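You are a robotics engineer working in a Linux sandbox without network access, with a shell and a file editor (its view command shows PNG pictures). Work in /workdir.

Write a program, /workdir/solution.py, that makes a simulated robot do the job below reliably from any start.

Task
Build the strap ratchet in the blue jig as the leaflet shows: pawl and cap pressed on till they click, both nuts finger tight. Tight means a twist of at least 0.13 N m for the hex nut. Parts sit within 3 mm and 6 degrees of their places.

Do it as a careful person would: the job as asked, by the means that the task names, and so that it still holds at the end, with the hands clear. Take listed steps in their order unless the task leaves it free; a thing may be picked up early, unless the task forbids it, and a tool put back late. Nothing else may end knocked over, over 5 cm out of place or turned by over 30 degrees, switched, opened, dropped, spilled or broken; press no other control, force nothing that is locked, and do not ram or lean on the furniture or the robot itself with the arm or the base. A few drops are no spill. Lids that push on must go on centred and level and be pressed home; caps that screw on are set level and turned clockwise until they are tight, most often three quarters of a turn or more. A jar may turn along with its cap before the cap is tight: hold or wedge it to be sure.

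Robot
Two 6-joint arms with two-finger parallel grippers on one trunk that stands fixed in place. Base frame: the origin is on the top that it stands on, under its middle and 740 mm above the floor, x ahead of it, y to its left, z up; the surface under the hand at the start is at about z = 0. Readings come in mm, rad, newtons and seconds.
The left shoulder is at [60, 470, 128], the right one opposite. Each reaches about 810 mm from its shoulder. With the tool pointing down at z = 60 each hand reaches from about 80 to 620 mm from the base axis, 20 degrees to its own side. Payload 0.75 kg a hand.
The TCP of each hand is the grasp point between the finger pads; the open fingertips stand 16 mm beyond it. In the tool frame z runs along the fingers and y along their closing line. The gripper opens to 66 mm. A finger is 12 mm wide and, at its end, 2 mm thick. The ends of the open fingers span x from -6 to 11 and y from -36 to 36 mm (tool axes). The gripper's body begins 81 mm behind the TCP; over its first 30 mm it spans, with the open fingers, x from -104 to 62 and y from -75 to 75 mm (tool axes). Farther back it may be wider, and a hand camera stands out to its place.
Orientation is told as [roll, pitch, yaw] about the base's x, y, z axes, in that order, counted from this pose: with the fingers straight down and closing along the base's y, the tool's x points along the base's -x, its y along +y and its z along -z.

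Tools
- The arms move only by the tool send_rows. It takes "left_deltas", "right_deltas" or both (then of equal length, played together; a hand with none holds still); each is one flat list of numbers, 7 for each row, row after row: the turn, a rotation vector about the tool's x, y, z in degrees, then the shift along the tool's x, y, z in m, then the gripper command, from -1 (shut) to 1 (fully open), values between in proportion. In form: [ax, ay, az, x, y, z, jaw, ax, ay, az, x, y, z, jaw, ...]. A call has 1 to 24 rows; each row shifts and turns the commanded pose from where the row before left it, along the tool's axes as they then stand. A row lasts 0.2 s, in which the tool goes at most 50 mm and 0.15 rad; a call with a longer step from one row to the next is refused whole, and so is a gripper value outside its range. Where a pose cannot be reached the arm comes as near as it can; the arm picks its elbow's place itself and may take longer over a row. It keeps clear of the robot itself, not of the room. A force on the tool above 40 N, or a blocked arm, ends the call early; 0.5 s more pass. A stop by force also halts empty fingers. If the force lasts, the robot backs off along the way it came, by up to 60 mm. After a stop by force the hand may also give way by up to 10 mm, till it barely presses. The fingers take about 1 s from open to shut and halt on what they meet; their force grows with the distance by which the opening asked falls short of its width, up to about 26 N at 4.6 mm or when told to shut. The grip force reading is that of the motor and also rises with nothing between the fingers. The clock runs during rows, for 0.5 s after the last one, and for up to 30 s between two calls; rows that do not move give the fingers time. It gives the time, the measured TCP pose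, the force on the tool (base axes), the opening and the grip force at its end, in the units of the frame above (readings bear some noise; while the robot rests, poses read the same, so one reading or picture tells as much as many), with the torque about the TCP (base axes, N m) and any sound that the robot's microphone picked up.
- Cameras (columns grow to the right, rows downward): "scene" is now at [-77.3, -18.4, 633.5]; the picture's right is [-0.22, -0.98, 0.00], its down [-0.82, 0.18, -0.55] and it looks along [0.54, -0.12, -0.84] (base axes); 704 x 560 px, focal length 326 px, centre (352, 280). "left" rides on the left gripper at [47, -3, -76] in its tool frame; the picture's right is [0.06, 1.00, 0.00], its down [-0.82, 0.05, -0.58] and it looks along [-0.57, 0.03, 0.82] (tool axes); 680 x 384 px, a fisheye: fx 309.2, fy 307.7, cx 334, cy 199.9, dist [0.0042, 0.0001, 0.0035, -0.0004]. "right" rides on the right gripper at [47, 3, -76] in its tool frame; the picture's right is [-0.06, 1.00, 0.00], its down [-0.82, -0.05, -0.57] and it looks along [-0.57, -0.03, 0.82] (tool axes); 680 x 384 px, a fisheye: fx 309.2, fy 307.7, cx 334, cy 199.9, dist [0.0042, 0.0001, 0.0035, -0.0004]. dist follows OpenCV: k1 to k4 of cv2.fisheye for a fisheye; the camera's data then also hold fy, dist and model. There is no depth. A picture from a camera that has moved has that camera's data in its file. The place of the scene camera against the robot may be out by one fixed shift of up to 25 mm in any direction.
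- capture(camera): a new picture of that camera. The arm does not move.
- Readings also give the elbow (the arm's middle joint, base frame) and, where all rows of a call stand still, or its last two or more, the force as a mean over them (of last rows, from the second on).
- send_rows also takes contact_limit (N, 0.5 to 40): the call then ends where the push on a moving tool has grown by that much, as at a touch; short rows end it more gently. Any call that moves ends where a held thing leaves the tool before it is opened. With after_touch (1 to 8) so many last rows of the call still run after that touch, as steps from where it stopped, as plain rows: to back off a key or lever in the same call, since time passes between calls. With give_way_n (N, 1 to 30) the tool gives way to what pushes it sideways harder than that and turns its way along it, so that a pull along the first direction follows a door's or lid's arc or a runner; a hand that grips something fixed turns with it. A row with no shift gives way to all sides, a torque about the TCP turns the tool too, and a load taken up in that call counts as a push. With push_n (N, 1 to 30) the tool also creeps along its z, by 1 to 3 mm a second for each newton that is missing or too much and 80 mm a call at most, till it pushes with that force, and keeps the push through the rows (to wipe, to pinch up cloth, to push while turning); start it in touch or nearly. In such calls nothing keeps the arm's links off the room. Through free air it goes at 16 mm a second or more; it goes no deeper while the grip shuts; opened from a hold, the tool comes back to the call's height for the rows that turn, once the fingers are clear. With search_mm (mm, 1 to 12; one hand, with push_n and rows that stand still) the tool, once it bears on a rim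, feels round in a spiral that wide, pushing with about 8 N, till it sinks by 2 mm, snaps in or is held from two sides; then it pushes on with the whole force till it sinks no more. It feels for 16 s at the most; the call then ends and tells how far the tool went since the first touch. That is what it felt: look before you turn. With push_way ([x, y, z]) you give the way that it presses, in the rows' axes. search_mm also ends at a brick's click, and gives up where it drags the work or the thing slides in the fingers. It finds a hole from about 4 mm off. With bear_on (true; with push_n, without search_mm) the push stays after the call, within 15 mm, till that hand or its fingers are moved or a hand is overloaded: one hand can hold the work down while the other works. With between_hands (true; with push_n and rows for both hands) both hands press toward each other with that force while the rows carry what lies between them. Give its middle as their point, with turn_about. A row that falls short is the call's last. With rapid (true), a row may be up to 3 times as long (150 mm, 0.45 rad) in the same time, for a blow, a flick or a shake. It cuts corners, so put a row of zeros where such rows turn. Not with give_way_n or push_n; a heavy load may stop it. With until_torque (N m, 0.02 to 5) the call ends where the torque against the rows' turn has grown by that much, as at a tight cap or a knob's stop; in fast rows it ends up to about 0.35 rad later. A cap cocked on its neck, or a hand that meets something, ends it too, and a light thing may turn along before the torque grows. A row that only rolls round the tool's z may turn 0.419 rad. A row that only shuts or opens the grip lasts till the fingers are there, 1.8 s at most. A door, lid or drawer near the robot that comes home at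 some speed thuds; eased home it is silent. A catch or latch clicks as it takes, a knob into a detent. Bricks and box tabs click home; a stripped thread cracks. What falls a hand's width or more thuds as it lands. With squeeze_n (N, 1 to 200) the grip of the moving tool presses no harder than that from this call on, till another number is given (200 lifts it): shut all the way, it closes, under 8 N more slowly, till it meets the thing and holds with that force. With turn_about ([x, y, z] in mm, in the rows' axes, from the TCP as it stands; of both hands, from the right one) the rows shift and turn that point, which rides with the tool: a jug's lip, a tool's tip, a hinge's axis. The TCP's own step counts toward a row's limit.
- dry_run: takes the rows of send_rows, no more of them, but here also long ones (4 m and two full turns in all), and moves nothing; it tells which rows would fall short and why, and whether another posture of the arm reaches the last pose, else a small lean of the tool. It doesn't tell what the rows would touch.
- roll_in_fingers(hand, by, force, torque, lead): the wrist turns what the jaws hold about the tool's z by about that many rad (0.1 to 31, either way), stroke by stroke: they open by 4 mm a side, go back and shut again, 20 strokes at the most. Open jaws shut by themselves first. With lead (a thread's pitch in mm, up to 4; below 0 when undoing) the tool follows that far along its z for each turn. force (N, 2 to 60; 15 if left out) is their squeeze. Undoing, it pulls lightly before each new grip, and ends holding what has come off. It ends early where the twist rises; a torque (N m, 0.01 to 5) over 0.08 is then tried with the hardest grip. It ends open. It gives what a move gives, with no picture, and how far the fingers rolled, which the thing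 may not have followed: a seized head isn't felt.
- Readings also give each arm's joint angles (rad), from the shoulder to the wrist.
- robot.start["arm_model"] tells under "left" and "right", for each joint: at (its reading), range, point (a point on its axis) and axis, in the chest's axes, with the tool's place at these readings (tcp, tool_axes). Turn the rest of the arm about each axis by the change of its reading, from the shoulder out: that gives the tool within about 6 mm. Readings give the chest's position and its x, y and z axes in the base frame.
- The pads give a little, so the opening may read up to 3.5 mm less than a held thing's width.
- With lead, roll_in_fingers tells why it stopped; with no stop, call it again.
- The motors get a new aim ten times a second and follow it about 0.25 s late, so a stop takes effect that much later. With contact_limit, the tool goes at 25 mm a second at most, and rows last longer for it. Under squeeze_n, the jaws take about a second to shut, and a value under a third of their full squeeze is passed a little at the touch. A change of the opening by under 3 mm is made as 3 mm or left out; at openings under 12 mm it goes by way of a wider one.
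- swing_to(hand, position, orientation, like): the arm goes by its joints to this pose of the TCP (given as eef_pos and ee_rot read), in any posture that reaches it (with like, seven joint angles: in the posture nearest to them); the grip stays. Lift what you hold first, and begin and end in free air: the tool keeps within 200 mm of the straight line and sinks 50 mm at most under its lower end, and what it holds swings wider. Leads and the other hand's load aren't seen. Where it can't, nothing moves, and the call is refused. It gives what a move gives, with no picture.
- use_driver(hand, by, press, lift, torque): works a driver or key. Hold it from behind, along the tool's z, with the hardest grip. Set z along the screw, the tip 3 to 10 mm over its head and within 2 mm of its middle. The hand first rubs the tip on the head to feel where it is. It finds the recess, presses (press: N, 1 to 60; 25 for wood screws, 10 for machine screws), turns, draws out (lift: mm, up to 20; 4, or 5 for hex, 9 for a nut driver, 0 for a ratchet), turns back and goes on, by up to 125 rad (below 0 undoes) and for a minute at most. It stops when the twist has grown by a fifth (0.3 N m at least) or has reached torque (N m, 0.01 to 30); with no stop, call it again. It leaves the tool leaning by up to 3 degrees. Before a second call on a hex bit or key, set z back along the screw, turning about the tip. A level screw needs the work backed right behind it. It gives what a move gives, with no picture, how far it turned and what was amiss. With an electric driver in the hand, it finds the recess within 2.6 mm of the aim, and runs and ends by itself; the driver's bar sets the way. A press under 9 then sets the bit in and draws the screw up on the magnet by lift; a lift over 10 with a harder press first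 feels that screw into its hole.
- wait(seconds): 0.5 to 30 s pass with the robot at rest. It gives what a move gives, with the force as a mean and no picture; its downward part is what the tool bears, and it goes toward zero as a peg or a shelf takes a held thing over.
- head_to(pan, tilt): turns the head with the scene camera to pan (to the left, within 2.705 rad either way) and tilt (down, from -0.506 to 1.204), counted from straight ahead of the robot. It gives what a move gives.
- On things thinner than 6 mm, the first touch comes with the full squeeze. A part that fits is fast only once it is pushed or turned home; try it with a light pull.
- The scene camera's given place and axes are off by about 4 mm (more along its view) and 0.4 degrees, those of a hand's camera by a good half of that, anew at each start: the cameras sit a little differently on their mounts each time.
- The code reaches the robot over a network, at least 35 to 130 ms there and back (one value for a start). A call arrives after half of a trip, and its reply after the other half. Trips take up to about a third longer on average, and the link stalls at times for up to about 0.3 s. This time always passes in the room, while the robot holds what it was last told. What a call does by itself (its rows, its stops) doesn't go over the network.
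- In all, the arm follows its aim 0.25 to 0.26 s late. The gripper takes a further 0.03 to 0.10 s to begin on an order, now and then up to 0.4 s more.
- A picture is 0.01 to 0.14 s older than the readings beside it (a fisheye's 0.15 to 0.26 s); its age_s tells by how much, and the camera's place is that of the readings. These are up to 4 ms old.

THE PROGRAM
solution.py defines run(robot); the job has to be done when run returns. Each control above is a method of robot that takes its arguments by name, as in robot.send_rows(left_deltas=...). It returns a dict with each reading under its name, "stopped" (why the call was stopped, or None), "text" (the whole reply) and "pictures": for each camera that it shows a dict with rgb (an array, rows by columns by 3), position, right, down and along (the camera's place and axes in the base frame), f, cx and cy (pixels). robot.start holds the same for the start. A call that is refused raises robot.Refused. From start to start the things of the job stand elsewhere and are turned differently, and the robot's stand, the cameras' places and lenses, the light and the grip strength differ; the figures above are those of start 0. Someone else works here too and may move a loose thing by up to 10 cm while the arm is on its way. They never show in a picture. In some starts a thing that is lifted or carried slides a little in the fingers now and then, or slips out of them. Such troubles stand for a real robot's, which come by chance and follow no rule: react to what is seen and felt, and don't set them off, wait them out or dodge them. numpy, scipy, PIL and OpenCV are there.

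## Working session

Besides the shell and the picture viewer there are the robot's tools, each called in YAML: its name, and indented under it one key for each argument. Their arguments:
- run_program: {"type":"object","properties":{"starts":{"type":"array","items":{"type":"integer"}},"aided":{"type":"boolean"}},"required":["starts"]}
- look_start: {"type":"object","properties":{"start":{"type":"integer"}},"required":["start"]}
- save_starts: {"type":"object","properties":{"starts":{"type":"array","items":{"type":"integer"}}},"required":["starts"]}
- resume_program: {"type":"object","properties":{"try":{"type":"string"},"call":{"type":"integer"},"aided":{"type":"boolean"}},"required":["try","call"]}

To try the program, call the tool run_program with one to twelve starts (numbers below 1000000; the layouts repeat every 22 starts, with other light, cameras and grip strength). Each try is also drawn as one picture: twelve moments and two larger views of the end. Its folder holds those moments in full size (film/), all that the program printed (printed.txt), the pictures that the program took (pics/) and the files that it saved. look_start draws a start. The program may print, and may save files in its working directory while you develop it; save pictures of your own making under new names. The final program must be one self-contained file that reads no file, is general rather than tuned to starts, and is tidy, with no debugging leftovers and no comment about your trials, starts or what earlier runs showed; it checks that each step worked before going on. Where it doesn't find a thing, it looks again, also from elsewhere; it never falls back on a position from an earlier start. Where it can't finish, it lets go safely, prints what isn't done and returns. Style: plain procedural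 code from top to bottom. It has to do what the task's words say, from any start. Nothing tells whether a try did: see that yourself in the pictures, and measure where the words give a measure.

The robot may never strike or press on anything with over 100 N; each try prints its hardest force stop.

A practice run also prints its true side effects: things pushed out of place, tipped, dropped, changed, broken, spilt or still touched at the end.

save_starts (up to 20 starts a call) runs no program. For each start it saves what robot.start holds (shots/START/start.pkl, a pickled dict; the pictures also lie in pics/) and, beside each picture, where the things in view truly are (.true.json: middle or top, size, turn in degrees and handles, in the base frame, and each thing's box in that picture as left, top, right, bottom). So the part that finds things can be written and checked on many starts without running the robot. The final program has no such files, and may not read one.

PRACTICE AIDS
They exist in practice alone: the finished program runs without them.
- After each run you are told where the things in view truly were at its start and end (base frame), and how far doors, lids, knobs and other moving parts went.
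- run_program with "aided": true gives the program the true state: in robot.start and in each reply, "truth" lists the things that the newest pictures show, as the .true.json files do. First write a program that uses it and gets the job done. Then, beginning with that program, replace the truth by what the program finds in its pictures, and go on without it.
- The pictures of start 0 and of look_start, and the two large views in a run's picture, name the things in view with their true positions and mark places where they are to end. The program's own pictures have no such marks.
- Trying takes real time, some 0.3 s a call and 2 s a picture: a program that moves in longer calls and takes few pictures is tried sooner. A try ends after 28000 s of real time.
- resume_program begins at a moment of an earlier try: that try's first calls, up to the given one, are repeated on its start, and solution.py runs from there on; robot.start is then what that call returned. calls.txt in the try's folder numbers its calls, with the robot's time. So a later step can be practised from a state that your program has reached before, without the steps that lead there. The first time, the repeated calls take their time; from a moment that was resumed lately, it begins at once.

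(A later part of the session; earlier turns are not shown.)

```bash
cd /workdir; python3 - <<'E'
import json,glob
for s in [20,21,0,22,1,23,8,30,15,37,13,35]:
    T=json.load(open(f'/workdir/shots/{s}/pics/000_scene.true.json'))['things']
    print(s,'; '.join(f"{t['name'].replace('lower','l').replace('upper','u').replace(' handle arm','HA').replace(' frame plate','FP')[:12]} {int(t['centre'][0])},{int(t['centre'][1])},{int(t['centre'][2])} y{int(t['yaw'])}"+(f" T{t['tilt']}" if t['tilt'] else '') for t in sorted(T,key=lambda t:t['name'])))
import collections
S=collections.defaultdict(set)
for s in range(40):
    for t in json.load(open(f'/workdir/shots/{s}/pics/000_scene.true.json'))['things']:
        S[t['name']].add((tuple(t['size']),t['tilt'],tuple(t['foot_top_z'])))
for k,v in S.items(): print(k,v)
for s in range(40):
    c=json.load(open(f'/workdir/shots/{s}/pics/000_scene.json')); print(s,c['position'],c['f'],end=' | ')
E
```

```text
20 handle grip 525,-154,35 y67; hex nut 417,-224,15 y146; hex nut 589,-262,6 y100; leaflet 660,83,133 y-91; locking pawl 469,-27,7 y85; lFP 384,320,59 y-82; lHA 457,336,67 y-82; plate rest 349,318,11 y-82; ratchet part 363,-297,14 y-91; slotted spoo 70,-105,49 y-63; spacer sleev 453,92,27 y158; spool cap 231,-19,7 y-55; toothed whee 365,-237,23 y-91; toothed whee 363,-337,23 y-91; uFP 309,310,28 y-82; uHA 234,305,23 y-82
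21 handle grip 630,-300,35 y53; hex nut 503,-1,6 y-146; hex nut 249,25,6 y57; leaflet 650,189,133 y-87; locking pawl 187,-244,7 y-168; lFP 368,329,59 y-97; lHA 443,325,67 y-97; plate rest 334,336,11 y-97; ratchet part 350,-200,14 y-90; slotted spoo 268,-78,49 y161; spacer sleev 446,56,27 y88; spool cap 176,-361,7 y-48; toothed whee 350,-140,23 y-90; toothed whee 350,-240,23 y-90; uFP 294,338,28 y-97; uHA 220,353,23 y-97
0 handle grip 441,-263,14 y101 T90; hex nut 343,-43,6 y50; hex nut 340,-87,6 y-139; leaflet 519,-18,133 y-88; locking pawl 130,-181,7 y145; lFP 239,185,59 y-99; lHA 314,179,67 y-99; plate rest 205,193,11 y-99; ratchet part 287,-393,14 y-77; slotted spoo 380,-170,49 y-60; spacer sleev 12,-147,27 y-35; spool cap 291,-500,16 y32; toothed whee 273,-335,23 y-77; toothed whee 296,-432,23 y-77; uFP 165,196,28 y-99; uHA 92,213,23 y-99
22 handle grip 441,-263,14 y101 T90; hex nut 343,-43,6 y50; hex nut 340,-87,6 y-139; leaflet 519,-18,133 y-88; locking pawl 130,-181,7 y145; lFP 239,185,59 y-99; lHA 314,179,67 y-99; plate rest 205,193,11 y-99; ratchet part 287,-393,14 y-77; slotted spoo 380,-170,49 y-60; spacer sleev 12,-147,27 y-35; spool cap 291,-500,16 y32; toothed whee 273,-335,23 y-77; toothed whee 296,-432,23 y-77; uFP 165,196,28 y-99; uHA 92,213,23 y-99
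1 handle grip 403,-188,44 y158; hex nut 196,20,6 y-33; hex nut 174,109,6 y-67; locking pawl 189,-58,7 y169; lFP 356,383,59 y-84; lHA 430,396,67 y-84; plate rest 321,382,11 y-84; ratchet part 311,-231,14 y-86; slotted spoo 71,-81,49 y-75; spacer sleev 454,-74,27 y-115; spool cap 477,-151,7 y-82; toothed whee 306,-171,23 y-86; toothed whee 314,-271,23 y-86; uFP 281,375,28 y-84; uHA 206,372,23 y-84
23 handle grip 403,-188,44 y158; hex nut 196,20,6 y-33; hex nut 174,109,6 y-67; locking pawl 189,-58,7 y169; lFP 356,383,59 y-84; lHA 430,396,67 y-84; plate rest 321,382,11 y-84; ratchet part 311,-231,14 y-86; slotted spoo 71,-81,49 y-75; spacer sleev 454,-74,27 y-115; spool cap 477,-151,7 y-82; toothed whee 306,-171,23 y-86; toothed whee 314,-271,23 y-86; uFP 281,375,28 y-84; uHA 206,372,23 y-84
8 handle grip 445,-569,14 y14 T90; hex nut 472,-73,6 y-64; hex nut 247,-341,11 y-133 T41; leaflet 632,-63,133 y-87; locking pawl 42,-273,7 y-12; lFP 325,207,59 y-94; lHA 400,207,67 y-94; plate rest 290,213,11 y-94; ratchet part 385,-431,14 y-79; slotted spoo 249,-157,49 y-173; spacer sleev 220,-86,27 y-81; spool cap 458,-145,7 y40; toothed whee 374,-372,23 y-79; toothed whee 393,-470,23 y-79; uFP 250,213,28 y-94; uHA 176,224,23 y-94
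30 handle grip 445,-569,14 y14 T90; hex nut 472,-73,6 y-64; hex nut 247,-341,11 y-133 T41; leaflet 632,-63,133 y-87; locking pawl 42,-273,7 y-12; lFP 325,207,59 y-94; lHA 400,207,67 y-94; plate rest 290,213,11 y-94; ratchet part 385,-431,14 y-79; slotted spoo 249,-157,49 y-173; spacer sleev 220,-86,27 y-81; spool cap 458,-145,7 y40; toothed whee 374,-372,23 y-79; toothed whee 393,-470,23 y-79; uFP 250,213,28 y-94; uHA 176,224,23 y-94
15 handle grip 93,-137,35 y-28; hex nut 271,-239,6 y129; hex nut 22,-174,6 y-160; leaflet 569,45,133 y-89; locking pawl 413,-254,5 y-13 T90; lFP 292,266,59 y-89; lHA 366,273,67 y-89; plate rest 256,269,11 y-89; ratchet part 302,-394,14 y-80; slotted spoo 60,-293,49 y-33; spacer sleev 396,-33,27 y-131; spool cap 131,-18,7 y161; toothed whee 292,-335,23 y-80; toothed whee 310,-433,23 y-80; uFP 217,265,28 y-89; uHA 141,269,23 y-89
37 handle grip 93,-137,35 y-28; hex nut 271,-238,6 y129; hex nut 22,-174,6 y-160; leaflet 569,45,133 y-89; locking pawl 413,-254,5 y-13 T90; lFP 291,266,59 y-89; lHA 366,273,67 y-89; plate rest 256,269,11 y-89; ratchet part 303,-394,14 y-80; slotted spoo 60,-293,49 y-33; spacer sleev 396,-32,27 y-131; spool cap 131,-18,7 y161; toothed whee 292,-335,23 y-80; toothed whee 310,-433,23 y-80; uFP 216,265,28 y-89; uHA 141,269,23 y-89
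13 handle grip 125,-200,35 y48; hex nut 554,-212,6 y48; hex nut 466,27,6 y-159; leaflet 627,72,133 y-89; locking pawl 244,4,7 y-50; lFP 389,313,59 y-85; lHA 464,324,67 y-85; plate rest 354,313,11 y-85; ratchet part 364,-219,14 y-83; slotted spoo 152,-15,49 y-168; spool cap 120,-345,7 y20; toothed whee 357,-159,23 y-83; toothed whee 369,-259,23 y-83; uFP 315,307,28 y-85; uHA 239,306,23 y-85
35 handle grip 125,-200,35 y48; hex nut 554,-212,6 y48; hex nut 466,27,6 y-159; leaflet 627,72,133 y-89; locking pawl 244,4,7 y-50; lFP 389,313,59 y-85; lHA 464,324,67 y-85; plate rest 354,313,11 y-85; ratchet part 364,-219,14 y-83; slotted spoo 152,-15,49 y-168; spacer sleev 539,-386,27 y-167; spool cap 120,-345,7 y20; toothed whee 357,-159,23 y-83; toothed whee 369,-259,23 y-83; uFP 315,307,28 y-85; uHA 239,306,23 y-85
slotted spool {((30.0, 30.0, 98.0), 0, (9.0, 107.0)), ((30.0, 30.0, 98.0), 0, (0.0, 98.0))}
lower handle arm {((150.0, 40.0, 93.0), 0, (21.0, 114.0))}
toothed wheel {((49.0, 49.0, 4.0), 0, (21.0, 25.0))}
lower frame plate {((136.0, 42.0, 76.0), 0, (21.0, 97.0))}
spacer sleeve {((19.0, 19.0, 54.0), 0, (0.0, 54.0)), ((19.0, 19.0, 54.0), 0, (9.0, 63.0))}
handle grip {((28.0, 28.0, 70.0), 90, (-4.0, 31.0)), ((28.0, 28.0, 70.0), 90, (-5.0, 34.0)), ((28.0, 28.0, 70.0), 0, (9.0, 79.0)), ((28.0, 28.0, 70.0), 0, (0.0, 70.0)), ((28.0, 28.0, 70.0), 90, (-6.0, 33.0))}
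upper frame plate {((136.0, 42.0, 14.0), 0, (21.0, 35.0))}
upper handle arm {((150.0, 40.0, 4.0), 0, (21.0, 25.0))}
locking pawl {((40.0, 22.0, 13.0), 90, (-15.0, 25.0)), ((40.0, 22.0, 13.0), 0, (0.0, 13.0))}
spool cap {((31.0, 31.0, 13.0), 0, (9.0, 22.0)), ((31.0, 31.0, 13.0), 0, (0.0, 13.0))}
hex nut {((19.0, 22.0, 12.0), 0, (9.0, 21.0)), ((19.0, 22.0, 12.0), 0, (0.0, 12.0)), ((19.0, 22.0, 12.0), 41, (-3.0, 25.0))}
plate rest {((180.0, 300.0, 21.0), 0, (0.0, 21.0))}
leaflet {((420.0, 193.0, 265.0), 0, (0.0, 265.0))}
ratchet parts board {((210.0, 250.0, 27.0), 0, (0.0, 27.0))}
0 [-77.3, -18.4, 633.5] 325.6 | 1 [-76.2, 26.5, 636.9] 270.0 | 2 [-79.9, 2.8, 629.2] 304.3 | 3 [-91.4, 9.1, 620.3] 273.9 | 4 [-86.9, 0.9, 623.2] 298.6 | 5 [-78.9, 19.9, 632.4] 314.5 | 6 [-79.6, 6.7, 629.7] 360.9 | 7 [-72.1, 9.5, 637.6] 353.1 | 8 [-88.0, -5.9, 622.6] 272.9 | 9 [-84.1, -1.0, 625.5] 294.4 | 10 [-70.2, -3.6, 639.1] 315.3 | 11 [-71.7, -12.2, 638.3] 327.2 | 12 [-80.6, -1.8, 628.6] 263.0 | 13 [-73.3, -8.4, 636.0] 285.5 | 14 [-79.4, 14.0, 630.7] 336.7 | 15 [-86.6, -6.2, 623.7] 285.2 | 16 [-78.0, 2.8, 631.0] 295.5 | 17 [-86.0, 2.5, 624.0] 273.8 | 18 [-71.4, -3.7, 637.8] 328.9 | 19 [-75.7, 18.2, 635.2] 363.0 | 20 [-79.8, -0.6, 629.2] 281.5 | 21 [-65.6, -2.5, 644.8] 316.4 | 22 [-82.5, -15.3, 628.1] 289.7 | 23 [-78.6, 14.9, 631.7] 364.1 | 24 [-71.3, 4.5, 637.9] 364.2 | 25 [-77.0, 8.1, 632.3] 349.2 | 26 [-77.1, -4.9, 631.8] 336.2 | 27 [-82.0, 12.0, 628.1] 323.0 | 28 [-79.5, 3.9, 629.6] 268.3 | 29 [-81.3, 2.1, 627.9] 317.6 | 30 [-81.3, -4.9, 628.0] 289.4 | 31 [-83.1, -4.0, 626.4] 295.4 | 32 [-69.0, -10.0, 641.1] 272.3 | 33 [-75.0, -10.5, 634.5] 358.6 | 34 [-89.7, -3.2, 621.2] 298.9 | 35 [-75.5, -9.4, 633.8] 270.9 | 36 [-70.1, 12.1, 640.0] 356.2 | 37 [-75.5, -8.4, 633.8] 283.0 | 38 [-75.5, -5.4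, 633.5] 288.6 | 39 [-74.5, -4.5, 634.5] 324.2 | 
```

```bash
mkdir -p /workdir/dev && cd /workdir && cat > solution.py <<'E'
import numpy as np, time
from scipy.spatial.transform import Rotation as Rot
from PIL import Image
R0=np.diag([-1.,1,-1])
def pose(r,h):
    return np.array(r[h+'_eef_pos']), Rot.from_euler('xyz',r[h+'_ee_rot']).as_matrix()@R0
def rows(p0,Ra,p1,Rb,jaw):
    rv=Rot.from_matrix(Ra.T@Rb).as_rotvec()
    n=int(max(1,np.ceil(np.linalg.norm(p1-p0)/35),np.ceil(np.linalg.norm(rv)/0.13)))
    out=[];R=Ra
    for i in range(n):
        out+=list(np.degrees(rv/n))+list(R.T@(p1-p0)/n/1000)+[jaw]
        R=R@Rot.from_rotvec(rv/n).as_matrix()
    return out
def run(robot):
    print([a for a in dir(robot) if not a.startswith('_')])
    r=robot.start
    def go(h,p,e,jaw=1):
        nonlocal r
        p0,Ra=pose(r,h)
        Rb=Rot.from_euler('xyz',e).as_matrix()@R0
        t=time.time()
        r=robot.send_rows(**{h+'_deltas':[float(x) for x in rows(p0,Ra,np.array(p,float),Rb,jaw)]})
        print('go',h,p,e,'->',r[h+'_eef_pos'],r[h+'_ee_rot'],r[h+'_force'],r['stopped'],list(r['pictures']),round(time.time()-t,2),r['clock'])
    def snap(c,name):
        t=time.time()
        q=robot.capture(camera=c)
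        Image.fromarray(q['pictures'][c]['rgb']).save(name+'.png')
        print('snap',name,round(time.time()-t,2),list(q))
    go('left',[250,330,260],[0,0,0])
    print(r['text'])
    print({k:v for k,v in r.items() if k not in('pictures','text')})
    for i in range(3):
        r=robot.send_rows(left_deltas=[0,0,0,0,0,0,1]);print(r['left_eef_pos'],r['clock'])
    go('right',[330,-100,230],[0,-0.5,0])
    snap('right','a0')
    k=0
    for z,x in((280,440),(200,410),(130,380)):
        for y in (-130,-50,30,110):
            go('right',[x,y,z],[0,-0.75,0]); snap('right',f'b{k}');k+=1
E
```

```text
(no output)
```

run_program:
  starts: [0]
  aided: true

```text
start 0: the program ran to its end; ended at 25 s after 30 calls; force stops 0; side effects: none; picture: runs/004_start0/film.png
truly, at the start (base frame, mm): slotted spool middle [380.0, -170.0, 49.0], turned -60.0 degrees; lower handle arm middle [314.0, 179.0, 67.0], turned -99.0 degrees; toothed wheel middle [273.0, -335.0, 23.0], turned -77.0 degrees; lower frame plate middle [239.0, 185.0, 59.0], turned -99.0 degrees; spacer sleeve middle [12.0, -147.0, 27.0], turned -35.0 degrees; handle grip middle [441.0, -263.0, 14.0], turned 101.0 degrees; upper frame plate middle [165.0, 196.0, 28.0], turned -99.0 degrees; toothed wheel middle [296.0, -432.0, 23.0], turned -77.0 degrees; upper handle arm middle [92.0, 213.0, 23.0], turned -99.0 degrees; locking pawl middle [130.0, -181.0, 7.0], turned 145.0 degrees; spool cap middle [291.0, -500.0, 16.0], turned 32.0 degrees; hex nut middle [343.0, -43.0, 6.0], turned 50.0 degrees; hex nut middle [340.0, -87.0, 6.0], turned -139.0 degrees; plate rest middle [205.0, 193.0, 11.0], turned -99.0 degrees; leaflet middle [519.0, -18.0, 133.0], turned -88.0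 degrees; ratchet parts board middle [287.0, -393.0, 14.0], turned -77.0 degrees
truly, at the end (base frame, mm): slotted spool middle [380.0, -170.0, 49.0], turned -60.0 degrees; lower handle arm middle [314.0, 179.0, 67.0], turned -99.0 degrees; toothed wheel middle [273.0, -335.0, 23.0], turned -77.0 degrees; lower frame plate middle [239.0, 185.0, 59.0], turned -99.0 degrees; spacer sleeve middle [12.0, -147.0, 27.0], turned -35.0 degrees; handle grip middle [441.0, -263.0, 14.0], turned 101.0 degrees; upper frame plate middle [165.0, 196.0, 28.0], turned -99.0 degrees; toothed wheel middle [296.0, -432.0, 23.0], turned -77.0 degrees; upper handle arm middle [92.0, 213.0, 23.0], turned -99.0 degrees; locking pawl middle [130.0, -181.0, 7.0], turned 145.0 degrees; spool cap middle [291.0, -500.0, 16.0], turned 32.0 degrees; hex nut middle [343.0, -43.0, 6.0], turned 50.0 degrees; hex nut middle [340.0, -87.0, 6.0], turned -139.0 degrees; leaflet middle [519.0, -18.0, 133.0], turned -88.0 degrees; plate rest middle [205.0, 193.0, 11.0], turned -99.0 degrees
59.5] 2.8
[250.5, 330.0, 259.4] 3.6
[250.4, 330.0, 259.3] 4.5
go right [330, -100, 230] [0, -0.5, 0] -> [329.2, -103.4, 233.3] [0.002, -0.497, -0.005] [-3.7, -4.6, -0.5] None [] 0.88 5.9
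snap a0 1.37 ['stopped', 'text', 'taken', 'truth', 'pictures']
go right [440, -130, 280] [0, -0.75, 0] -> [435.9, -127.6, 278.3] [-0.003, -0.747, 0.004] [-7.1, -10.5, -5.4] None [] 0.98 7.6
snap b0 1.02 ['stopped', 'text', 'taken', 'truth', 'pictures']
go right [440, -50, 280] [0, -0.75, 0] -> [443.2, -50.4, 280.0] [0.0, -0.758, 0.005] [-8.7, -15.6, -7.5] None [] 0.86 9.1
snap b1 1.03 ['stopped', 'text', 'taken', 'truth', 'pictures']
go right [440, 30, 280] [0, -0.75, 0] -> [442.8, -3.8, 277.0] [-0.011, -0.751, 0.007] [-5.2, -10.0, -3.3] None [] 0.86 10.5
snap b2 0.99 ['stopped', 'text', 'taken', 'truth', 'pictures']
go right [440, 110, 280] [0, -0.75, 0] -> [442.0, -2.4, 278.8] [0.002, -0.754, 0.0] [-4.5, -9.0, -2.3] None [] 0.63 11.6
snap b3 1.15 ['stopped', 'text', 'taken', 'truth', 'pictures']
go right [410, -130, 200] [0, -0.75, 0] -> [411.2, -127.0, 188.0] [-0.028, -0.738, 0.019] [7.1, 11.8, 1.7] None [] 1.14 13.7
snap b4 0.99 ['stopped', 'text', 'taken', 'truth', 'pictures']
go right [410, -50, 200] [0, -0.75, 0] -> [407.7, -56.7, 214.3] [0.028, -0.763, -0.025] [-6.0, -12.2, -3.6] None [] 0.84 15.1
snap b5 1.01 ['stopped', 'text', 'taken', 'truth', 'pictures']
go right [410, 30, 200] [0, -0.75, 0] -> [412.3, 31.1, 200.6] [0.002, -0.754, 0.006] [-7.6, -20.0, -6.5] None [] 0.83 16.6
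snap b6 1.23 ['stopped', 'text', 'taken', 'truth', 'pictures']
go right [410, 110, 200] [0, -0.75, 0] -> [411.3, 51.1, 198.2] [-0.016, -0.752, 0.016] [-5.8, -13.6, -3.1] None [] 0.64 17.8
snap b7 1.18 ['stopped', 'text', 'taken', 'truth', 'pictures']
go right [380, -130, 130] [0, -0.75, 0] -> [377.6, -125.4, 117.8] [-0.019, -0.733, 0.007] [4.7, 11.8, -1.3] None [] 1.32 20.0
snap b8 1.07 ['stopped', 'text', 'taken', 'truth', 'pictures']
go right [380, -50, 130] [0, -0.75, 0] -> [380.5, -56.5, 143.8] [0.039, -0.763, -0.026] [-3.6, -13.2, -1.4] None [] 0.84 21.5
snap b9 1.1 ['stopped', 'text', 'taken', 'truth', 'pictures']
go right [380, 30, 130] [0, -0.75, 0] -> [380.3, 29.9, 129.0] [0.002, -0.754, 0.004] [-6.0, -16.1, -2.0] None [] 0.83 23.0
snap b10 1.06 ['stopped', 'text', 'taken', 'truth', 'pictures']
go right [380, 110, 130] [0, -0.75, 0] -> [380.7, 85.8, 125.9] [-0.016, -0.747, 0.012] [-5.4, -16.0, -1.3] None [] 0.86 24.6
snap b11 1.03 ['stopped', 'text', 'taken', 'truth', 'pictures']
```

```bash
cd /workdir/runs/004_start0; ls . pics film; cat printed.txt | head -40; cat calls.txt | head; python3 -c "
from PIL import Image
W=Image.new('RGB',(680*3,384*4))
for k in range(12):
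    W.paste(Image.open(f'b{k}.png').rotate(180),((k//4)*680,(k%4)*384))
W.save('/tmp/m.png')"
```

```text
.:
a0.png
b0.png
b1.png
b10.png
b11.png
b2.png
b3.png
b4.png
b5.png
b6.png
b7.png
b8.png
b9.png
calls.txt
film
film.png
pics
printed.txt
solution.py

film:
00_0s.png
01_0s.png
02_6s.png
03_6s.png
04_12s.png
05_12s.png
06_17s.png
07_17s.png
08_22s.png
09_22s.png
10_25s.png
11_25s.png

pics:
000_left.json
000_left.png
000_right.json
000_right.png
000_scene.json
000_scene.png
007_right.json
007_right.png
009_right.json
009_right.png
011_right.json
011_right.png
013_right.json
013_right.png
016_right.json
016_right.png
018_right.json
018_right.png
020_right.json
020_right.png
023_right.json
023_right.png
025_right.json
025_right.png
027_right.json
027_right.png
029_right.json
029_right.png
032_right.json
032_right.png
034_right.json
034_right.png
['Refused', 'start']
go left [250, 330, 260] [0, 0, 0] -> [251.6, 328.5, 259.7] [-0.005, 0.002, 0.002] [6.2, -5.7, 4.0] None [] 1.26 2.0
clock: 2.0
left_eef_pos: [251.6, 328.5, 259.7]
left_ee_rot: [-0.005, 0.002, 0.002]
left_force: [6.2, -5.7, 4.0]
left_wrist_torque: [-0.1, -0.28, -0.02]
left_width: 66.0
left_gripper_force: 0.1
left_joint angles: [0.632, -0.394, 0.0, 1.861, 0.005, 1.676, 0.634]
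left_elbow: [11.0, 506.0, 428.1]
right_eef_pos: [363.9, -205.4, 226.4]
right_ee_rot: [-0.002, 0.01, 0.002]
right_force: [-1.7, -1.8, -1.9]
right_wrist_torque: [0.07, -0.16, -0.02]
right_width: 66.0
right_gripper_force: 0.0
right_joint angles: [0.714, 0.155, 0.0, 1.379, 0.005, 1.618, 0.71]
right_elbow: [139.9, -400.8, 414.9]
left joints allow a turn about the tool's z of: [3.665, -2.443]
chest position: [0.1, 0.0, 128.2]
chest axes: [[1.0, 0.0, 0.0], [0.0, 1.0, 0.0], [0.0, 0.0, 1.0]]
head pan, tilt: [-0.218, 0.99]
{'stopped': None, 'clock': 2.0, 'left_eef_pos': [251.6, 328.5, 259.7], 'left_ee_rot': [-0.005, 0.002, 0.002], 'left_force': [6.2, -5.7, 4.0], 'left_wrist_torque': [-0.1, -0.28, -0.02], 'left_width': 66.0, 'left_gripper_force': 0.1, 'left_joint angles': [0.632, -0.394, 0.0, 1.861, 0.005, 1.676, 0.634], 'left_elbow': [11.0, 506.0, 428.1], 'right_eef_pos': [363.9, -205.4, 226.4], 'right_ee_rot': [-0.002, 0.01, 0.002], 'right_force': [-1.7, -1.8, -1.9], 'right_wrist_torque': [0.07, -0.16, -0.02], 'right_width': 66.0, 'right_gripper_force': 0.0, 'right_joint angles': [0.714, 0.155, 0.0, 1.379, 0.005, 1.618, 0.71], 'right_elbow': [139.9, -400.8, 414.9], "left joints allow a turn about the tool's z of": [3.665, -2.443], 'chest position': [0.1, 0.0, 128.2], 'chest axes': [[1.0, 0.0, 0.0], [0.0, 1.0, 0.0], [0.0, 0.0, 1.0]], 'head pan, tilt': [-0.218, 0.99], 'truth': [{'name': 'slotted spool', 'centre': [380.0, -170.0, 49.0], 'size': [30.0, 30.0, 98.0], 'yaw': -60.0, 'tilt': 0, 'foot_top_z': [0.0, 98.0]}, {'name': 'lower handle arm', 'centre': [314.0, 179.0, 67.0], 'size': [150.0, 40.0, 93.0], 'yaw': -99.0, 'tilt': 0, 'foot_top_z': [21.0, 114.0]}, {'name': 'toothed wheel', 'centre': [273.0, -335.0, 23.0], 'size': [49.0, 49.0, 4.0], 'yaw': -77.0, 'tilt': 0, 'foot_top_z': [21.0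, 25.0]}, {'name': 'lower frame plate', 'centre': [239.0, 185.0, 59.0], 'size': [136.0, 42.0, 76.0], 'yaw': -99.0, 'tilt': 0, 'foot_top_z': [21.0, 97.0]}, {'name': 'spacer sleeve', 'centre': [12.0, -147.0, 27.0], 'size': [19.0, 19.0, 54.0], 'yaw': -35.0, 'tilt': 0, 'foot_top_z': [0.0, 54.0]}, {'name': 'handle grip', 'centre': [441.0, -263.0, 14.0], 'size': [28.0, 28.0, 70.0], 'yaw': 101.0, 'tilt': 90, 'foot_top_z': [-4.0, 31.0]}, {'name': 'upper frame plate', 'centre': [165.0, 196.0, 28.0], 'size': [136.0, 42.0, 14.0], 'yaw': -99.0, 'tilt': 0, 'foot_top_z': [21.0, 35.0]}, {'name': 'toothed wheel', 'centre': [296.0, -432.0, 23.0], 'size': [49.0, 49.0, 4.0], 'yaw': -77.0, 'tilt': 0, 'foot_top_z': [21.0, 25.0]}, {'name': 'upper handle arm', 'centre': [92.0, 213.0, 23.0], 'size': [150.0, 40.0, 4.0], 'yaw': -99.0, 'tilt': 0, 'foot_top_z': [21.0, 25.0]}, {'name': 'locking pawl', 'centre': [130.0, -181.0, 7.0], 'size': [40.0, 22.0, 13.0], 'yaw': 145.0, 'tilt': 0, 'foot_top_z': [0.0, 13.0]}, {'name': 'spool cap', 'centre': [291.0, -500.0, 16.0], 'size': [31.0, 31.0, 13.0], 'yaw': 32.0, 'tilt': 0, 'foot_top_z': [9.0, 22.0]}, {'name': 'hex nut', 'centre': [343.0, -43.0, 6.0], 'size': [19.0, 22.0, 12.0], 'yaw': 50.0, 'tilt': 0, 'foot_top_z': [0.0, 12.0]}, {'name': 'hex nut', 'centre': [340.0, -87.0, 6.0], 'size': [19.0, 22.0, 12.0], 'yaw': -139.0, 'tilt': 0, 'foot_top_z': [0.0, 12.0]}, {'name': 'leaflet', 'centre': [519.0, -18.0, 133.0], 'size': [420.0, 193.0, 265.0], 'yaw': -88.0, 'tilt': 0, 'foot_top_z': [0.0, 265.0]}, {'name': 'plate rest', 'centre': [205.0, 193.0, 11.0], 'size': [180.0, 300.0, 21.0], 'yaw': -99.0, 'tilt': 0, 'foot_top_z': [0.0, 21.0]}, {'name': 'ratchet parts board', 'centre': [287.0, -393.0, 14.0], 'size': [210.0, 250.0, 27.0], 'yaw': -77.0, 'tilt': 0, 'foot_top_z':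 [0.0, 27.0]}]}
[250.6, 329.9, 259.5] 2.8
[250.5, 330.0, 259.4] 3.6
[250.4, 330.0, 259.3] 4.5
go right [330, -100, 230] [0, -0.5, 0] -> [329.2, -103.4, 233.3] [0.002, -0.497, -0.005] [-3.7, -4.6, -0.5] None [] 0.88 5.9
snap a0 1.37 ['stopped', 'text', 'taken', 'truth', 'pictures']
go right [440, -130, 280] [0, -0.75, 0] -> [435.9, -127.6, 278.3] [-0.003, -0.747, 0.004] [-7.1, -10.5, -5.4] None [] 0.98 7.6
snap b0 1.02 ['stopped', 'text', 'taken', 'truth', 'pictures']
go right [440, -50, 280] [0, -0.75, 0] -> [443.2, -50.4, 280.0] [0.0, -0.758, 0.005] [-8.7, -15.6, -7.5] None [] 0.86 9.1
snap b1 1.03 ['stopped', 'text', 'taken', 'truth', 'pictures']
go right [440, 30, 280] [0, -0.75, 0] -> [442.8, -3.8, 277.0] [-0.011, -0.751, 0.007] [-5.2, -10.0, -3.3] None [] 0.86 10.5
snap b2 0.99 ['stopped', 'text', 'taken', 'truth', 'pictures']
go right [440, 110, 280] [0, -0.75, 0] -> [442.0, -2.4, 278.8] [0.002, -0.754, 0.0] [-4.5, -9.0, -2.3] None [] 0.63 11.6
snap b3 1.15 ['stopped', 'text', 'taken', 'truth', 'pictures']
go right [410, -130, 200] [0, -0.75, 0] -> [411.2, -127.0, 188.0] [-0.028, -0.738, 0.019] [7.1, 11.8, 1.7] None [] 1.14 13.7
snap b4 0.99 ['stopped', 'text', 'taken', 'truth', 'pictures']
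go right [410, -50, 200] [0, -0.75, 0] -> [407.7, -56.7, 214.3] [0.028, -0.763, -0.025] [-6.0, -12.2, -3.6] None [] 0.84 15.1
1 2.0 s send_rows
2 2.8 s send_rows
3 3.6 s send_rows
4 4.5 s send_rows
5 5.9 s send_rows
6 6.0 s capture
7 7.6 s send_rows
8 7.7 s capture
9 9.1 s send_rows
10 9.2 s capture
```

View /tmp/m.png

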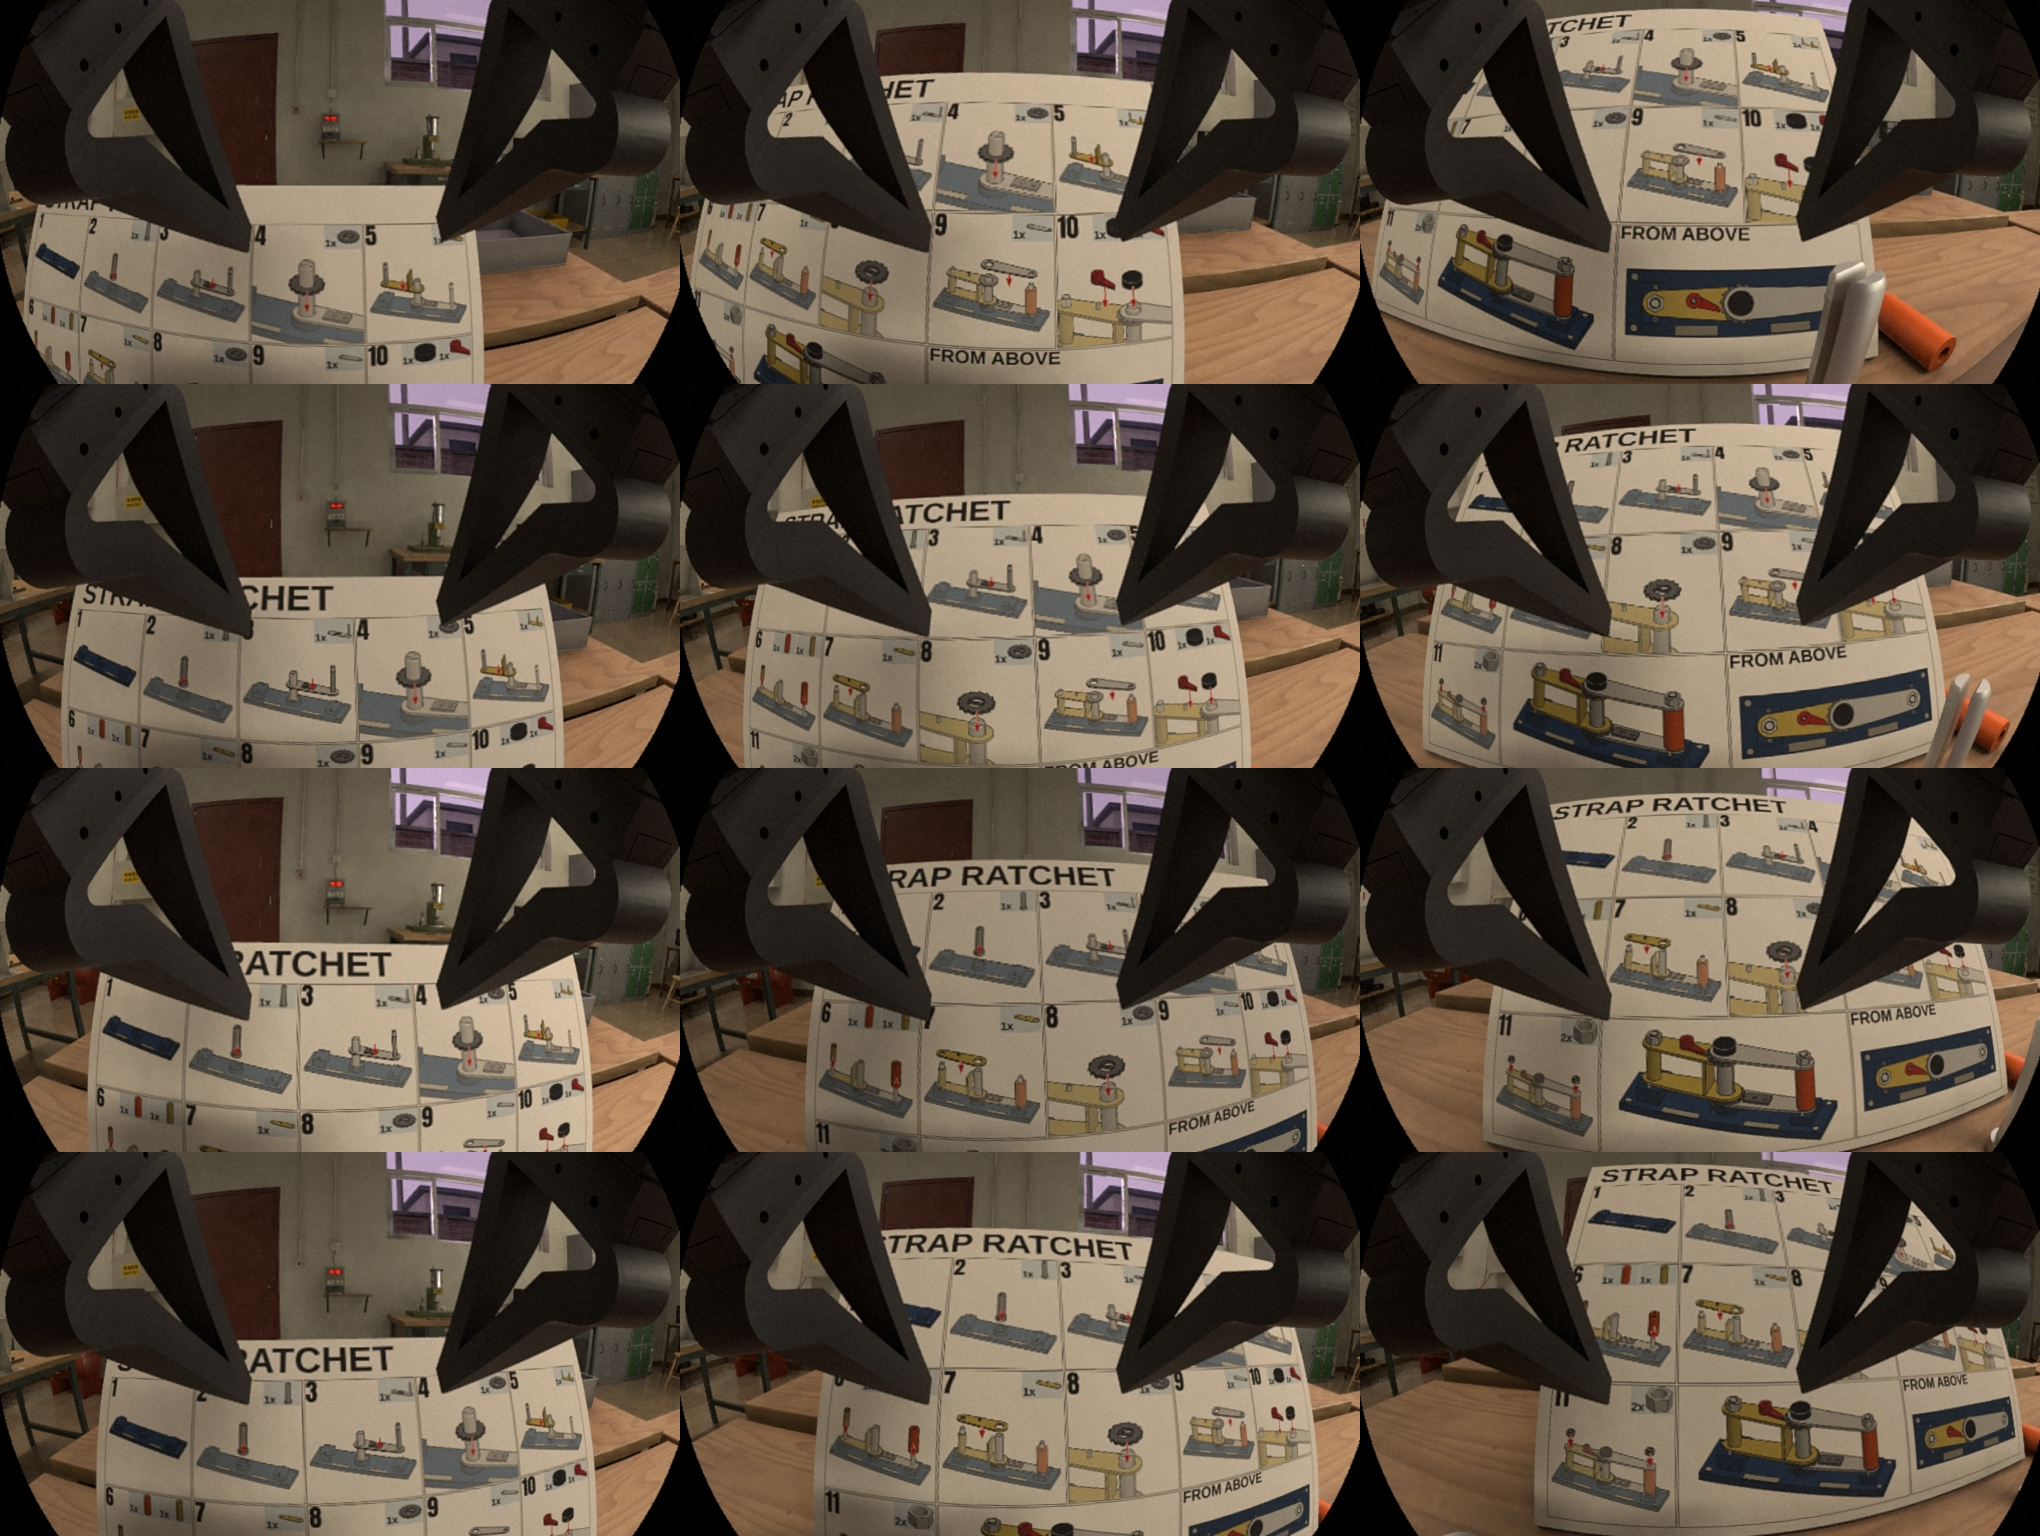

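```bash
cd /workdir/runs/004_start0; python3 -c "
from PIL import Image
def c(k,b,s): 
    im=Image.open(f'b{k}.png').rotate(180).crop(b); return im.resize((im.width*s,im.height*s),Image.LANCZOS)
W=Image.new('RGB',(1700,1300))
W.paste(c(8,(60,200,480,360),4),(0,0))
W.paste(c(4,(140,210,500,350),3),(0,640))
W.paste(c(0,(250,220,370,350),5),(1090,640))
W.save('/tmp/m.png')"
```

```text
(no output)
```

View /tmp/m.png

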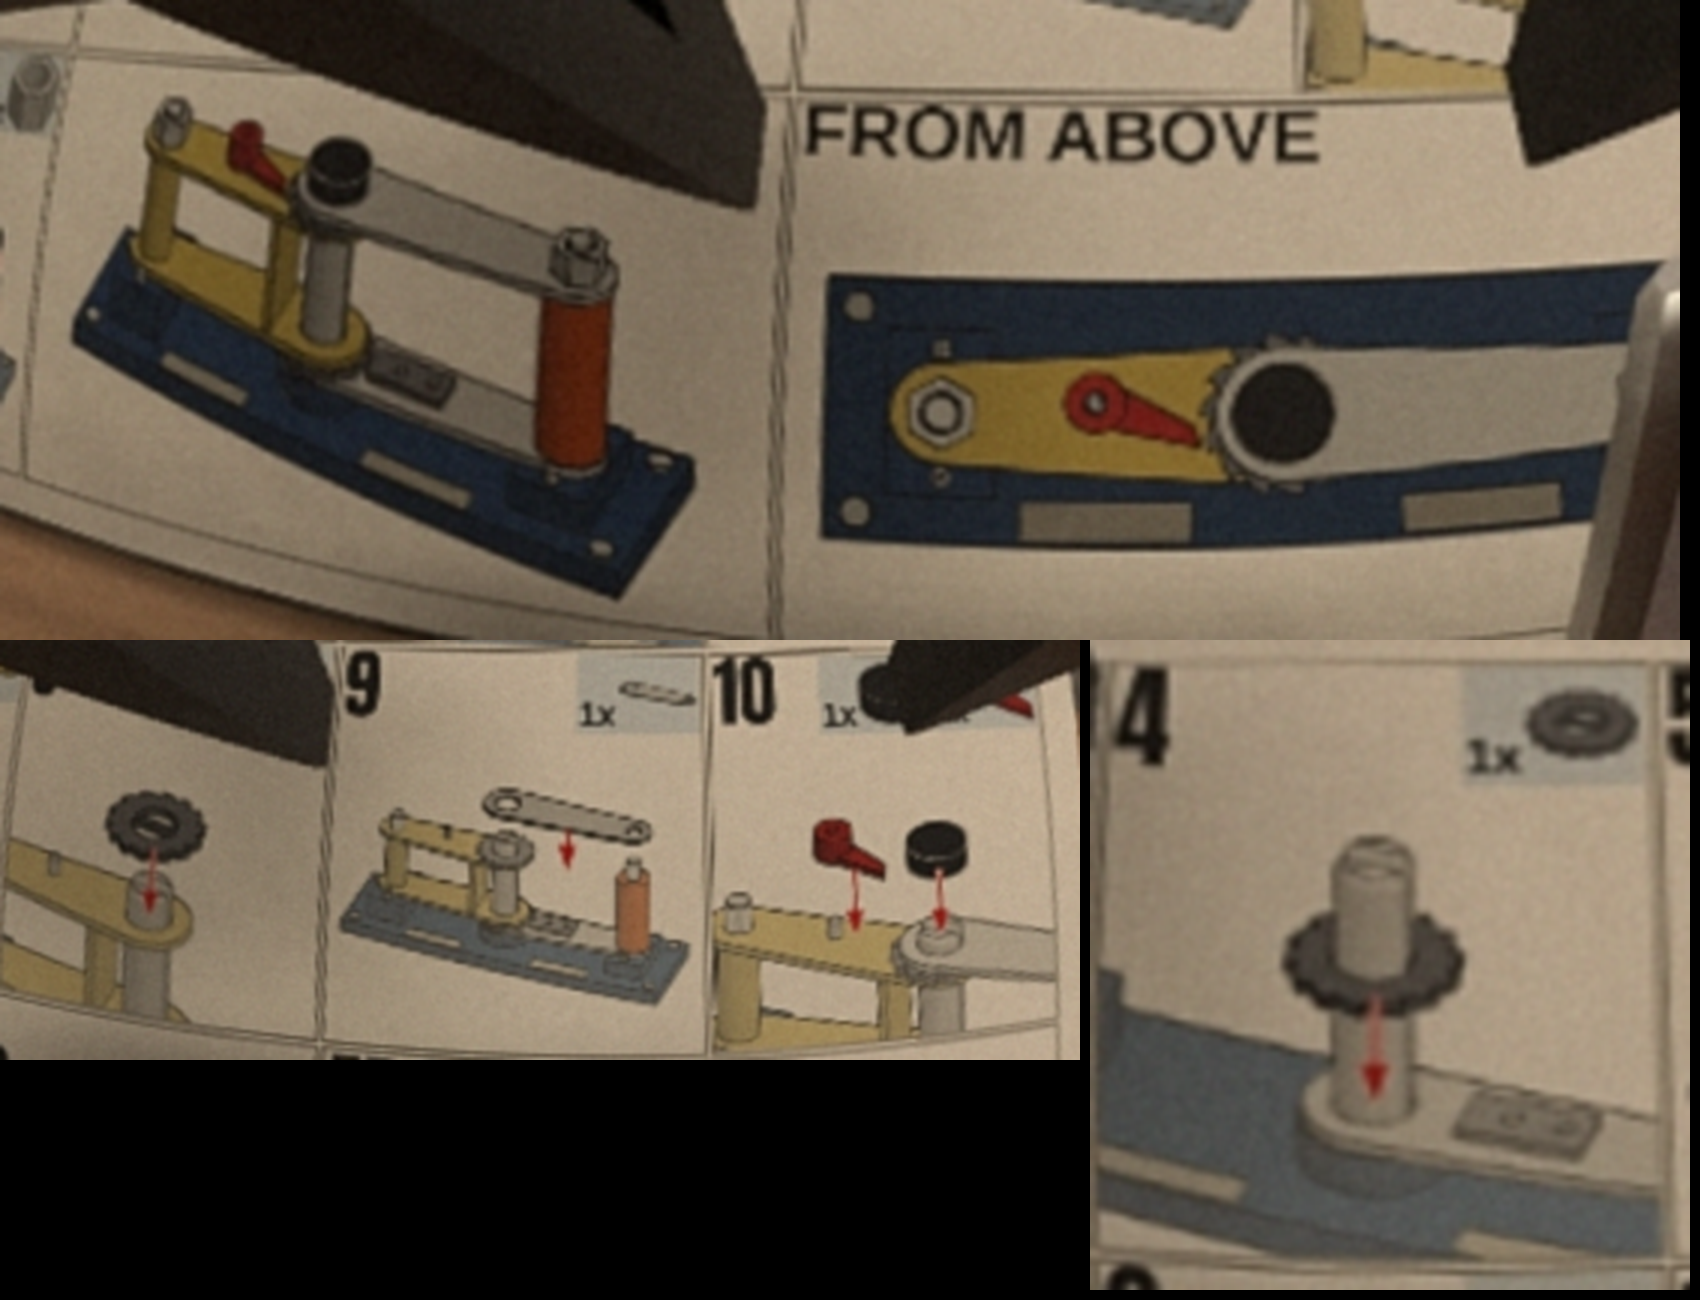

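```bash
cd /workdir && cat > dev/probe_lib.py <<'E'
import numpy as np, time, pickle
from scipy.spatial.transform import Rotation as Rot
from PIL import Image
R0=np.diag([-1.,1,-1])
def pose(r,h):
    return np.array(r[h+'_eef_pos']), Rot.from_euler('xyz',r[h+'_ee_rot']).as_matrix()@R0
def rows(p0,Ra,p1,Rb,jaw,step=35):
    rv=Rot.from_matrix(Ra.T@Rb).as_rotvec()
    n=int(max(1,np.ceil(np.linalg.norm(p1-p0)/step),np.ceil(np.linalg.norm(rv)/0.13)))
    out=[];R=Ra
    for i in range(n):
        out+=list(np.degrees(rv/n))+list(R.T@(p1-p0)/n/1000)+[jaw]
        R=R@Rot.from_rotvec(rv/n).as_matrix()
    return [float(x) for x in out]
class P:
    def __init__(s,robot):
        s.robot=robot; s.r=robot.start; s.cmd={h:pose(s.r,h) for h in('left','right')}; s.log=[]; s.jaw={'left':1,'right':1}
    def go(s,h,p,e,jaw=None,rest=1,step=35,**k):
        if jaw is not None: s.jaw[h]=jaw
        p=np.array(p,float)
        Rb=Rot.from_euler('xyz',e).as_matrix()@R0 if np.size(e)==3 else e
        d=rows(*s.cmd[h],p,Rb,s.jaw[h],step)+[0,0,0,0,0,0,s.jaw[h]]*rest
        while d:
            s.r=r=s.robot.send_rows(**{h+'_deltas':d[:168]},**k); d=d[168:]
        s.cmd[h]=(p,Rb)
        q,R=pose(r,h)
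        print('go',h,p.round(1),'err',(q-p).round(1),np.degrees(Rot.from_matrix(R@Rb.T).as_rotvec()).round(1),r[h+'_force'],r['stopped'],r['clock'])
        s.log.append(dict(kind='go',h=h,cmd=(p,Rb),r={k:v for k,v in r.items() if k!='pictures'}))
    def snap(s,c,name):
        q=s.robot.capture(camera=c)
        s.log.append(dict(kind='snap',c=c,name=name,pic=q['pictures'][c],truth=q.get('truth'),r={k:v for k,v in s.r.items() if k!='pictures'}))
    def look(s,h,target,yaw,pitch,dist,name,v=0.0):
        R=Rot.from_euler('xyz',[0,pitch,yaw]).as_matrix()@R0
        a=-0.607+v
        p=np.array(target,float)-R@(np.array([47,0,-76])+dist*np.array([np.sin(a),0,np.cos(a)]))
        s.go(h,p,R); s.snap(h,name)
    def save(s):
        pickle.dump(s.log,open('log.pkl','wb'))
E
cat dev/probe_lib.py > solution.py; cat >> solution.py <<'E'
def run(robot):
    p=P(robot)
    p.go('left',[250,330,260],[0,0,0])
    p.go('right',[300,-200,230],[0,0,0])
    J=[262,-80,10]
    for i,(yaw,pitch,dist) in enumerate([(0,0.3,200),(0,0.55,190),(0.8,0.3,200),(1.57,0,220),(1.57,0.3,170),(0,0,150),(0,0,125)]):
        p.look('right',J,yaw,pitch,dist,f'jig{i}',0.15)
    p.look('right',[273,-190,15],0,0.3,125,'jigH',0.15)
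    p.look('right',[273,-190,15],1.57,0,135,'jigH2',0.15)
    p.go('right',[300,-250,200],[0,0,0])
    p.look('right',[273,-335,23],0,0.3,125,'wheel0',0.1)
    p.look('right',[273,-335,23],0.8,0,125,'wheel1',0.1)
    p.go('right',[300,-300,200],[0,0,0.5])
    p.look('right',[380,-170,98],0.5,0.3,125,'spool0',0.1)
    p.look('right',[380,-170,60],0.5,-0.2,170,'spool1',0.1)
    p.look('right',[380,-170,60],1.57,-0.2,170,'spool2',0.1)
    p.go('right',[300,-150,200],[0,0,0.8])
    p.look('right',[341,-65,10],0.8,0,125,'nut0',0.1)
    p.look('right',[341,-65,10],0,0.3,125,'nut1',0.1)
    p.go('right',[200,-150,150],[0,0,1.2])
    p.look('right',[130,-181,10],1.2,0.3,125,'pawl0',0.1)
    p.look('right',[130,-181,10],2.2,0,125,'pawl1',0.1)
    p.go('right',[150,-200,150],[0,0,1.57])
    p.look('right',[12,-147,50],1.8,0,130,'sleeve0',0.1)
    p.go('right',[200,-250,200],[0,0,1])
    p.go('right',[330,-400,200],[0,0,0])
    p.look('right',[291,-500,20],0,0,125,'cap0',0.1)
    p.look('right',[441,-263,14],0,0,135,'grip0',0.1)
    p.go('right',[330,-400,200],[0,0,0])
    for n,t in(('lha',[314,179,30]),('lfp',[239,185,30]),('ufp',[165,196,25]),('uha',[92,213,25])):
        p.go('left',[t[0],t[1]+30,220],[0,0,-0.8])
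        p.look('left',t,-0.15,0.3,215 if n[0]=='l' else 190,n+'0',0.2)
        p.look('left',t,-1.0,0.,230,n+'1',0.15)
        p.look('left',t,-1.72,0.2,230,n+'2',0.15)
    p.save()
E
```

```text
(no output)
```

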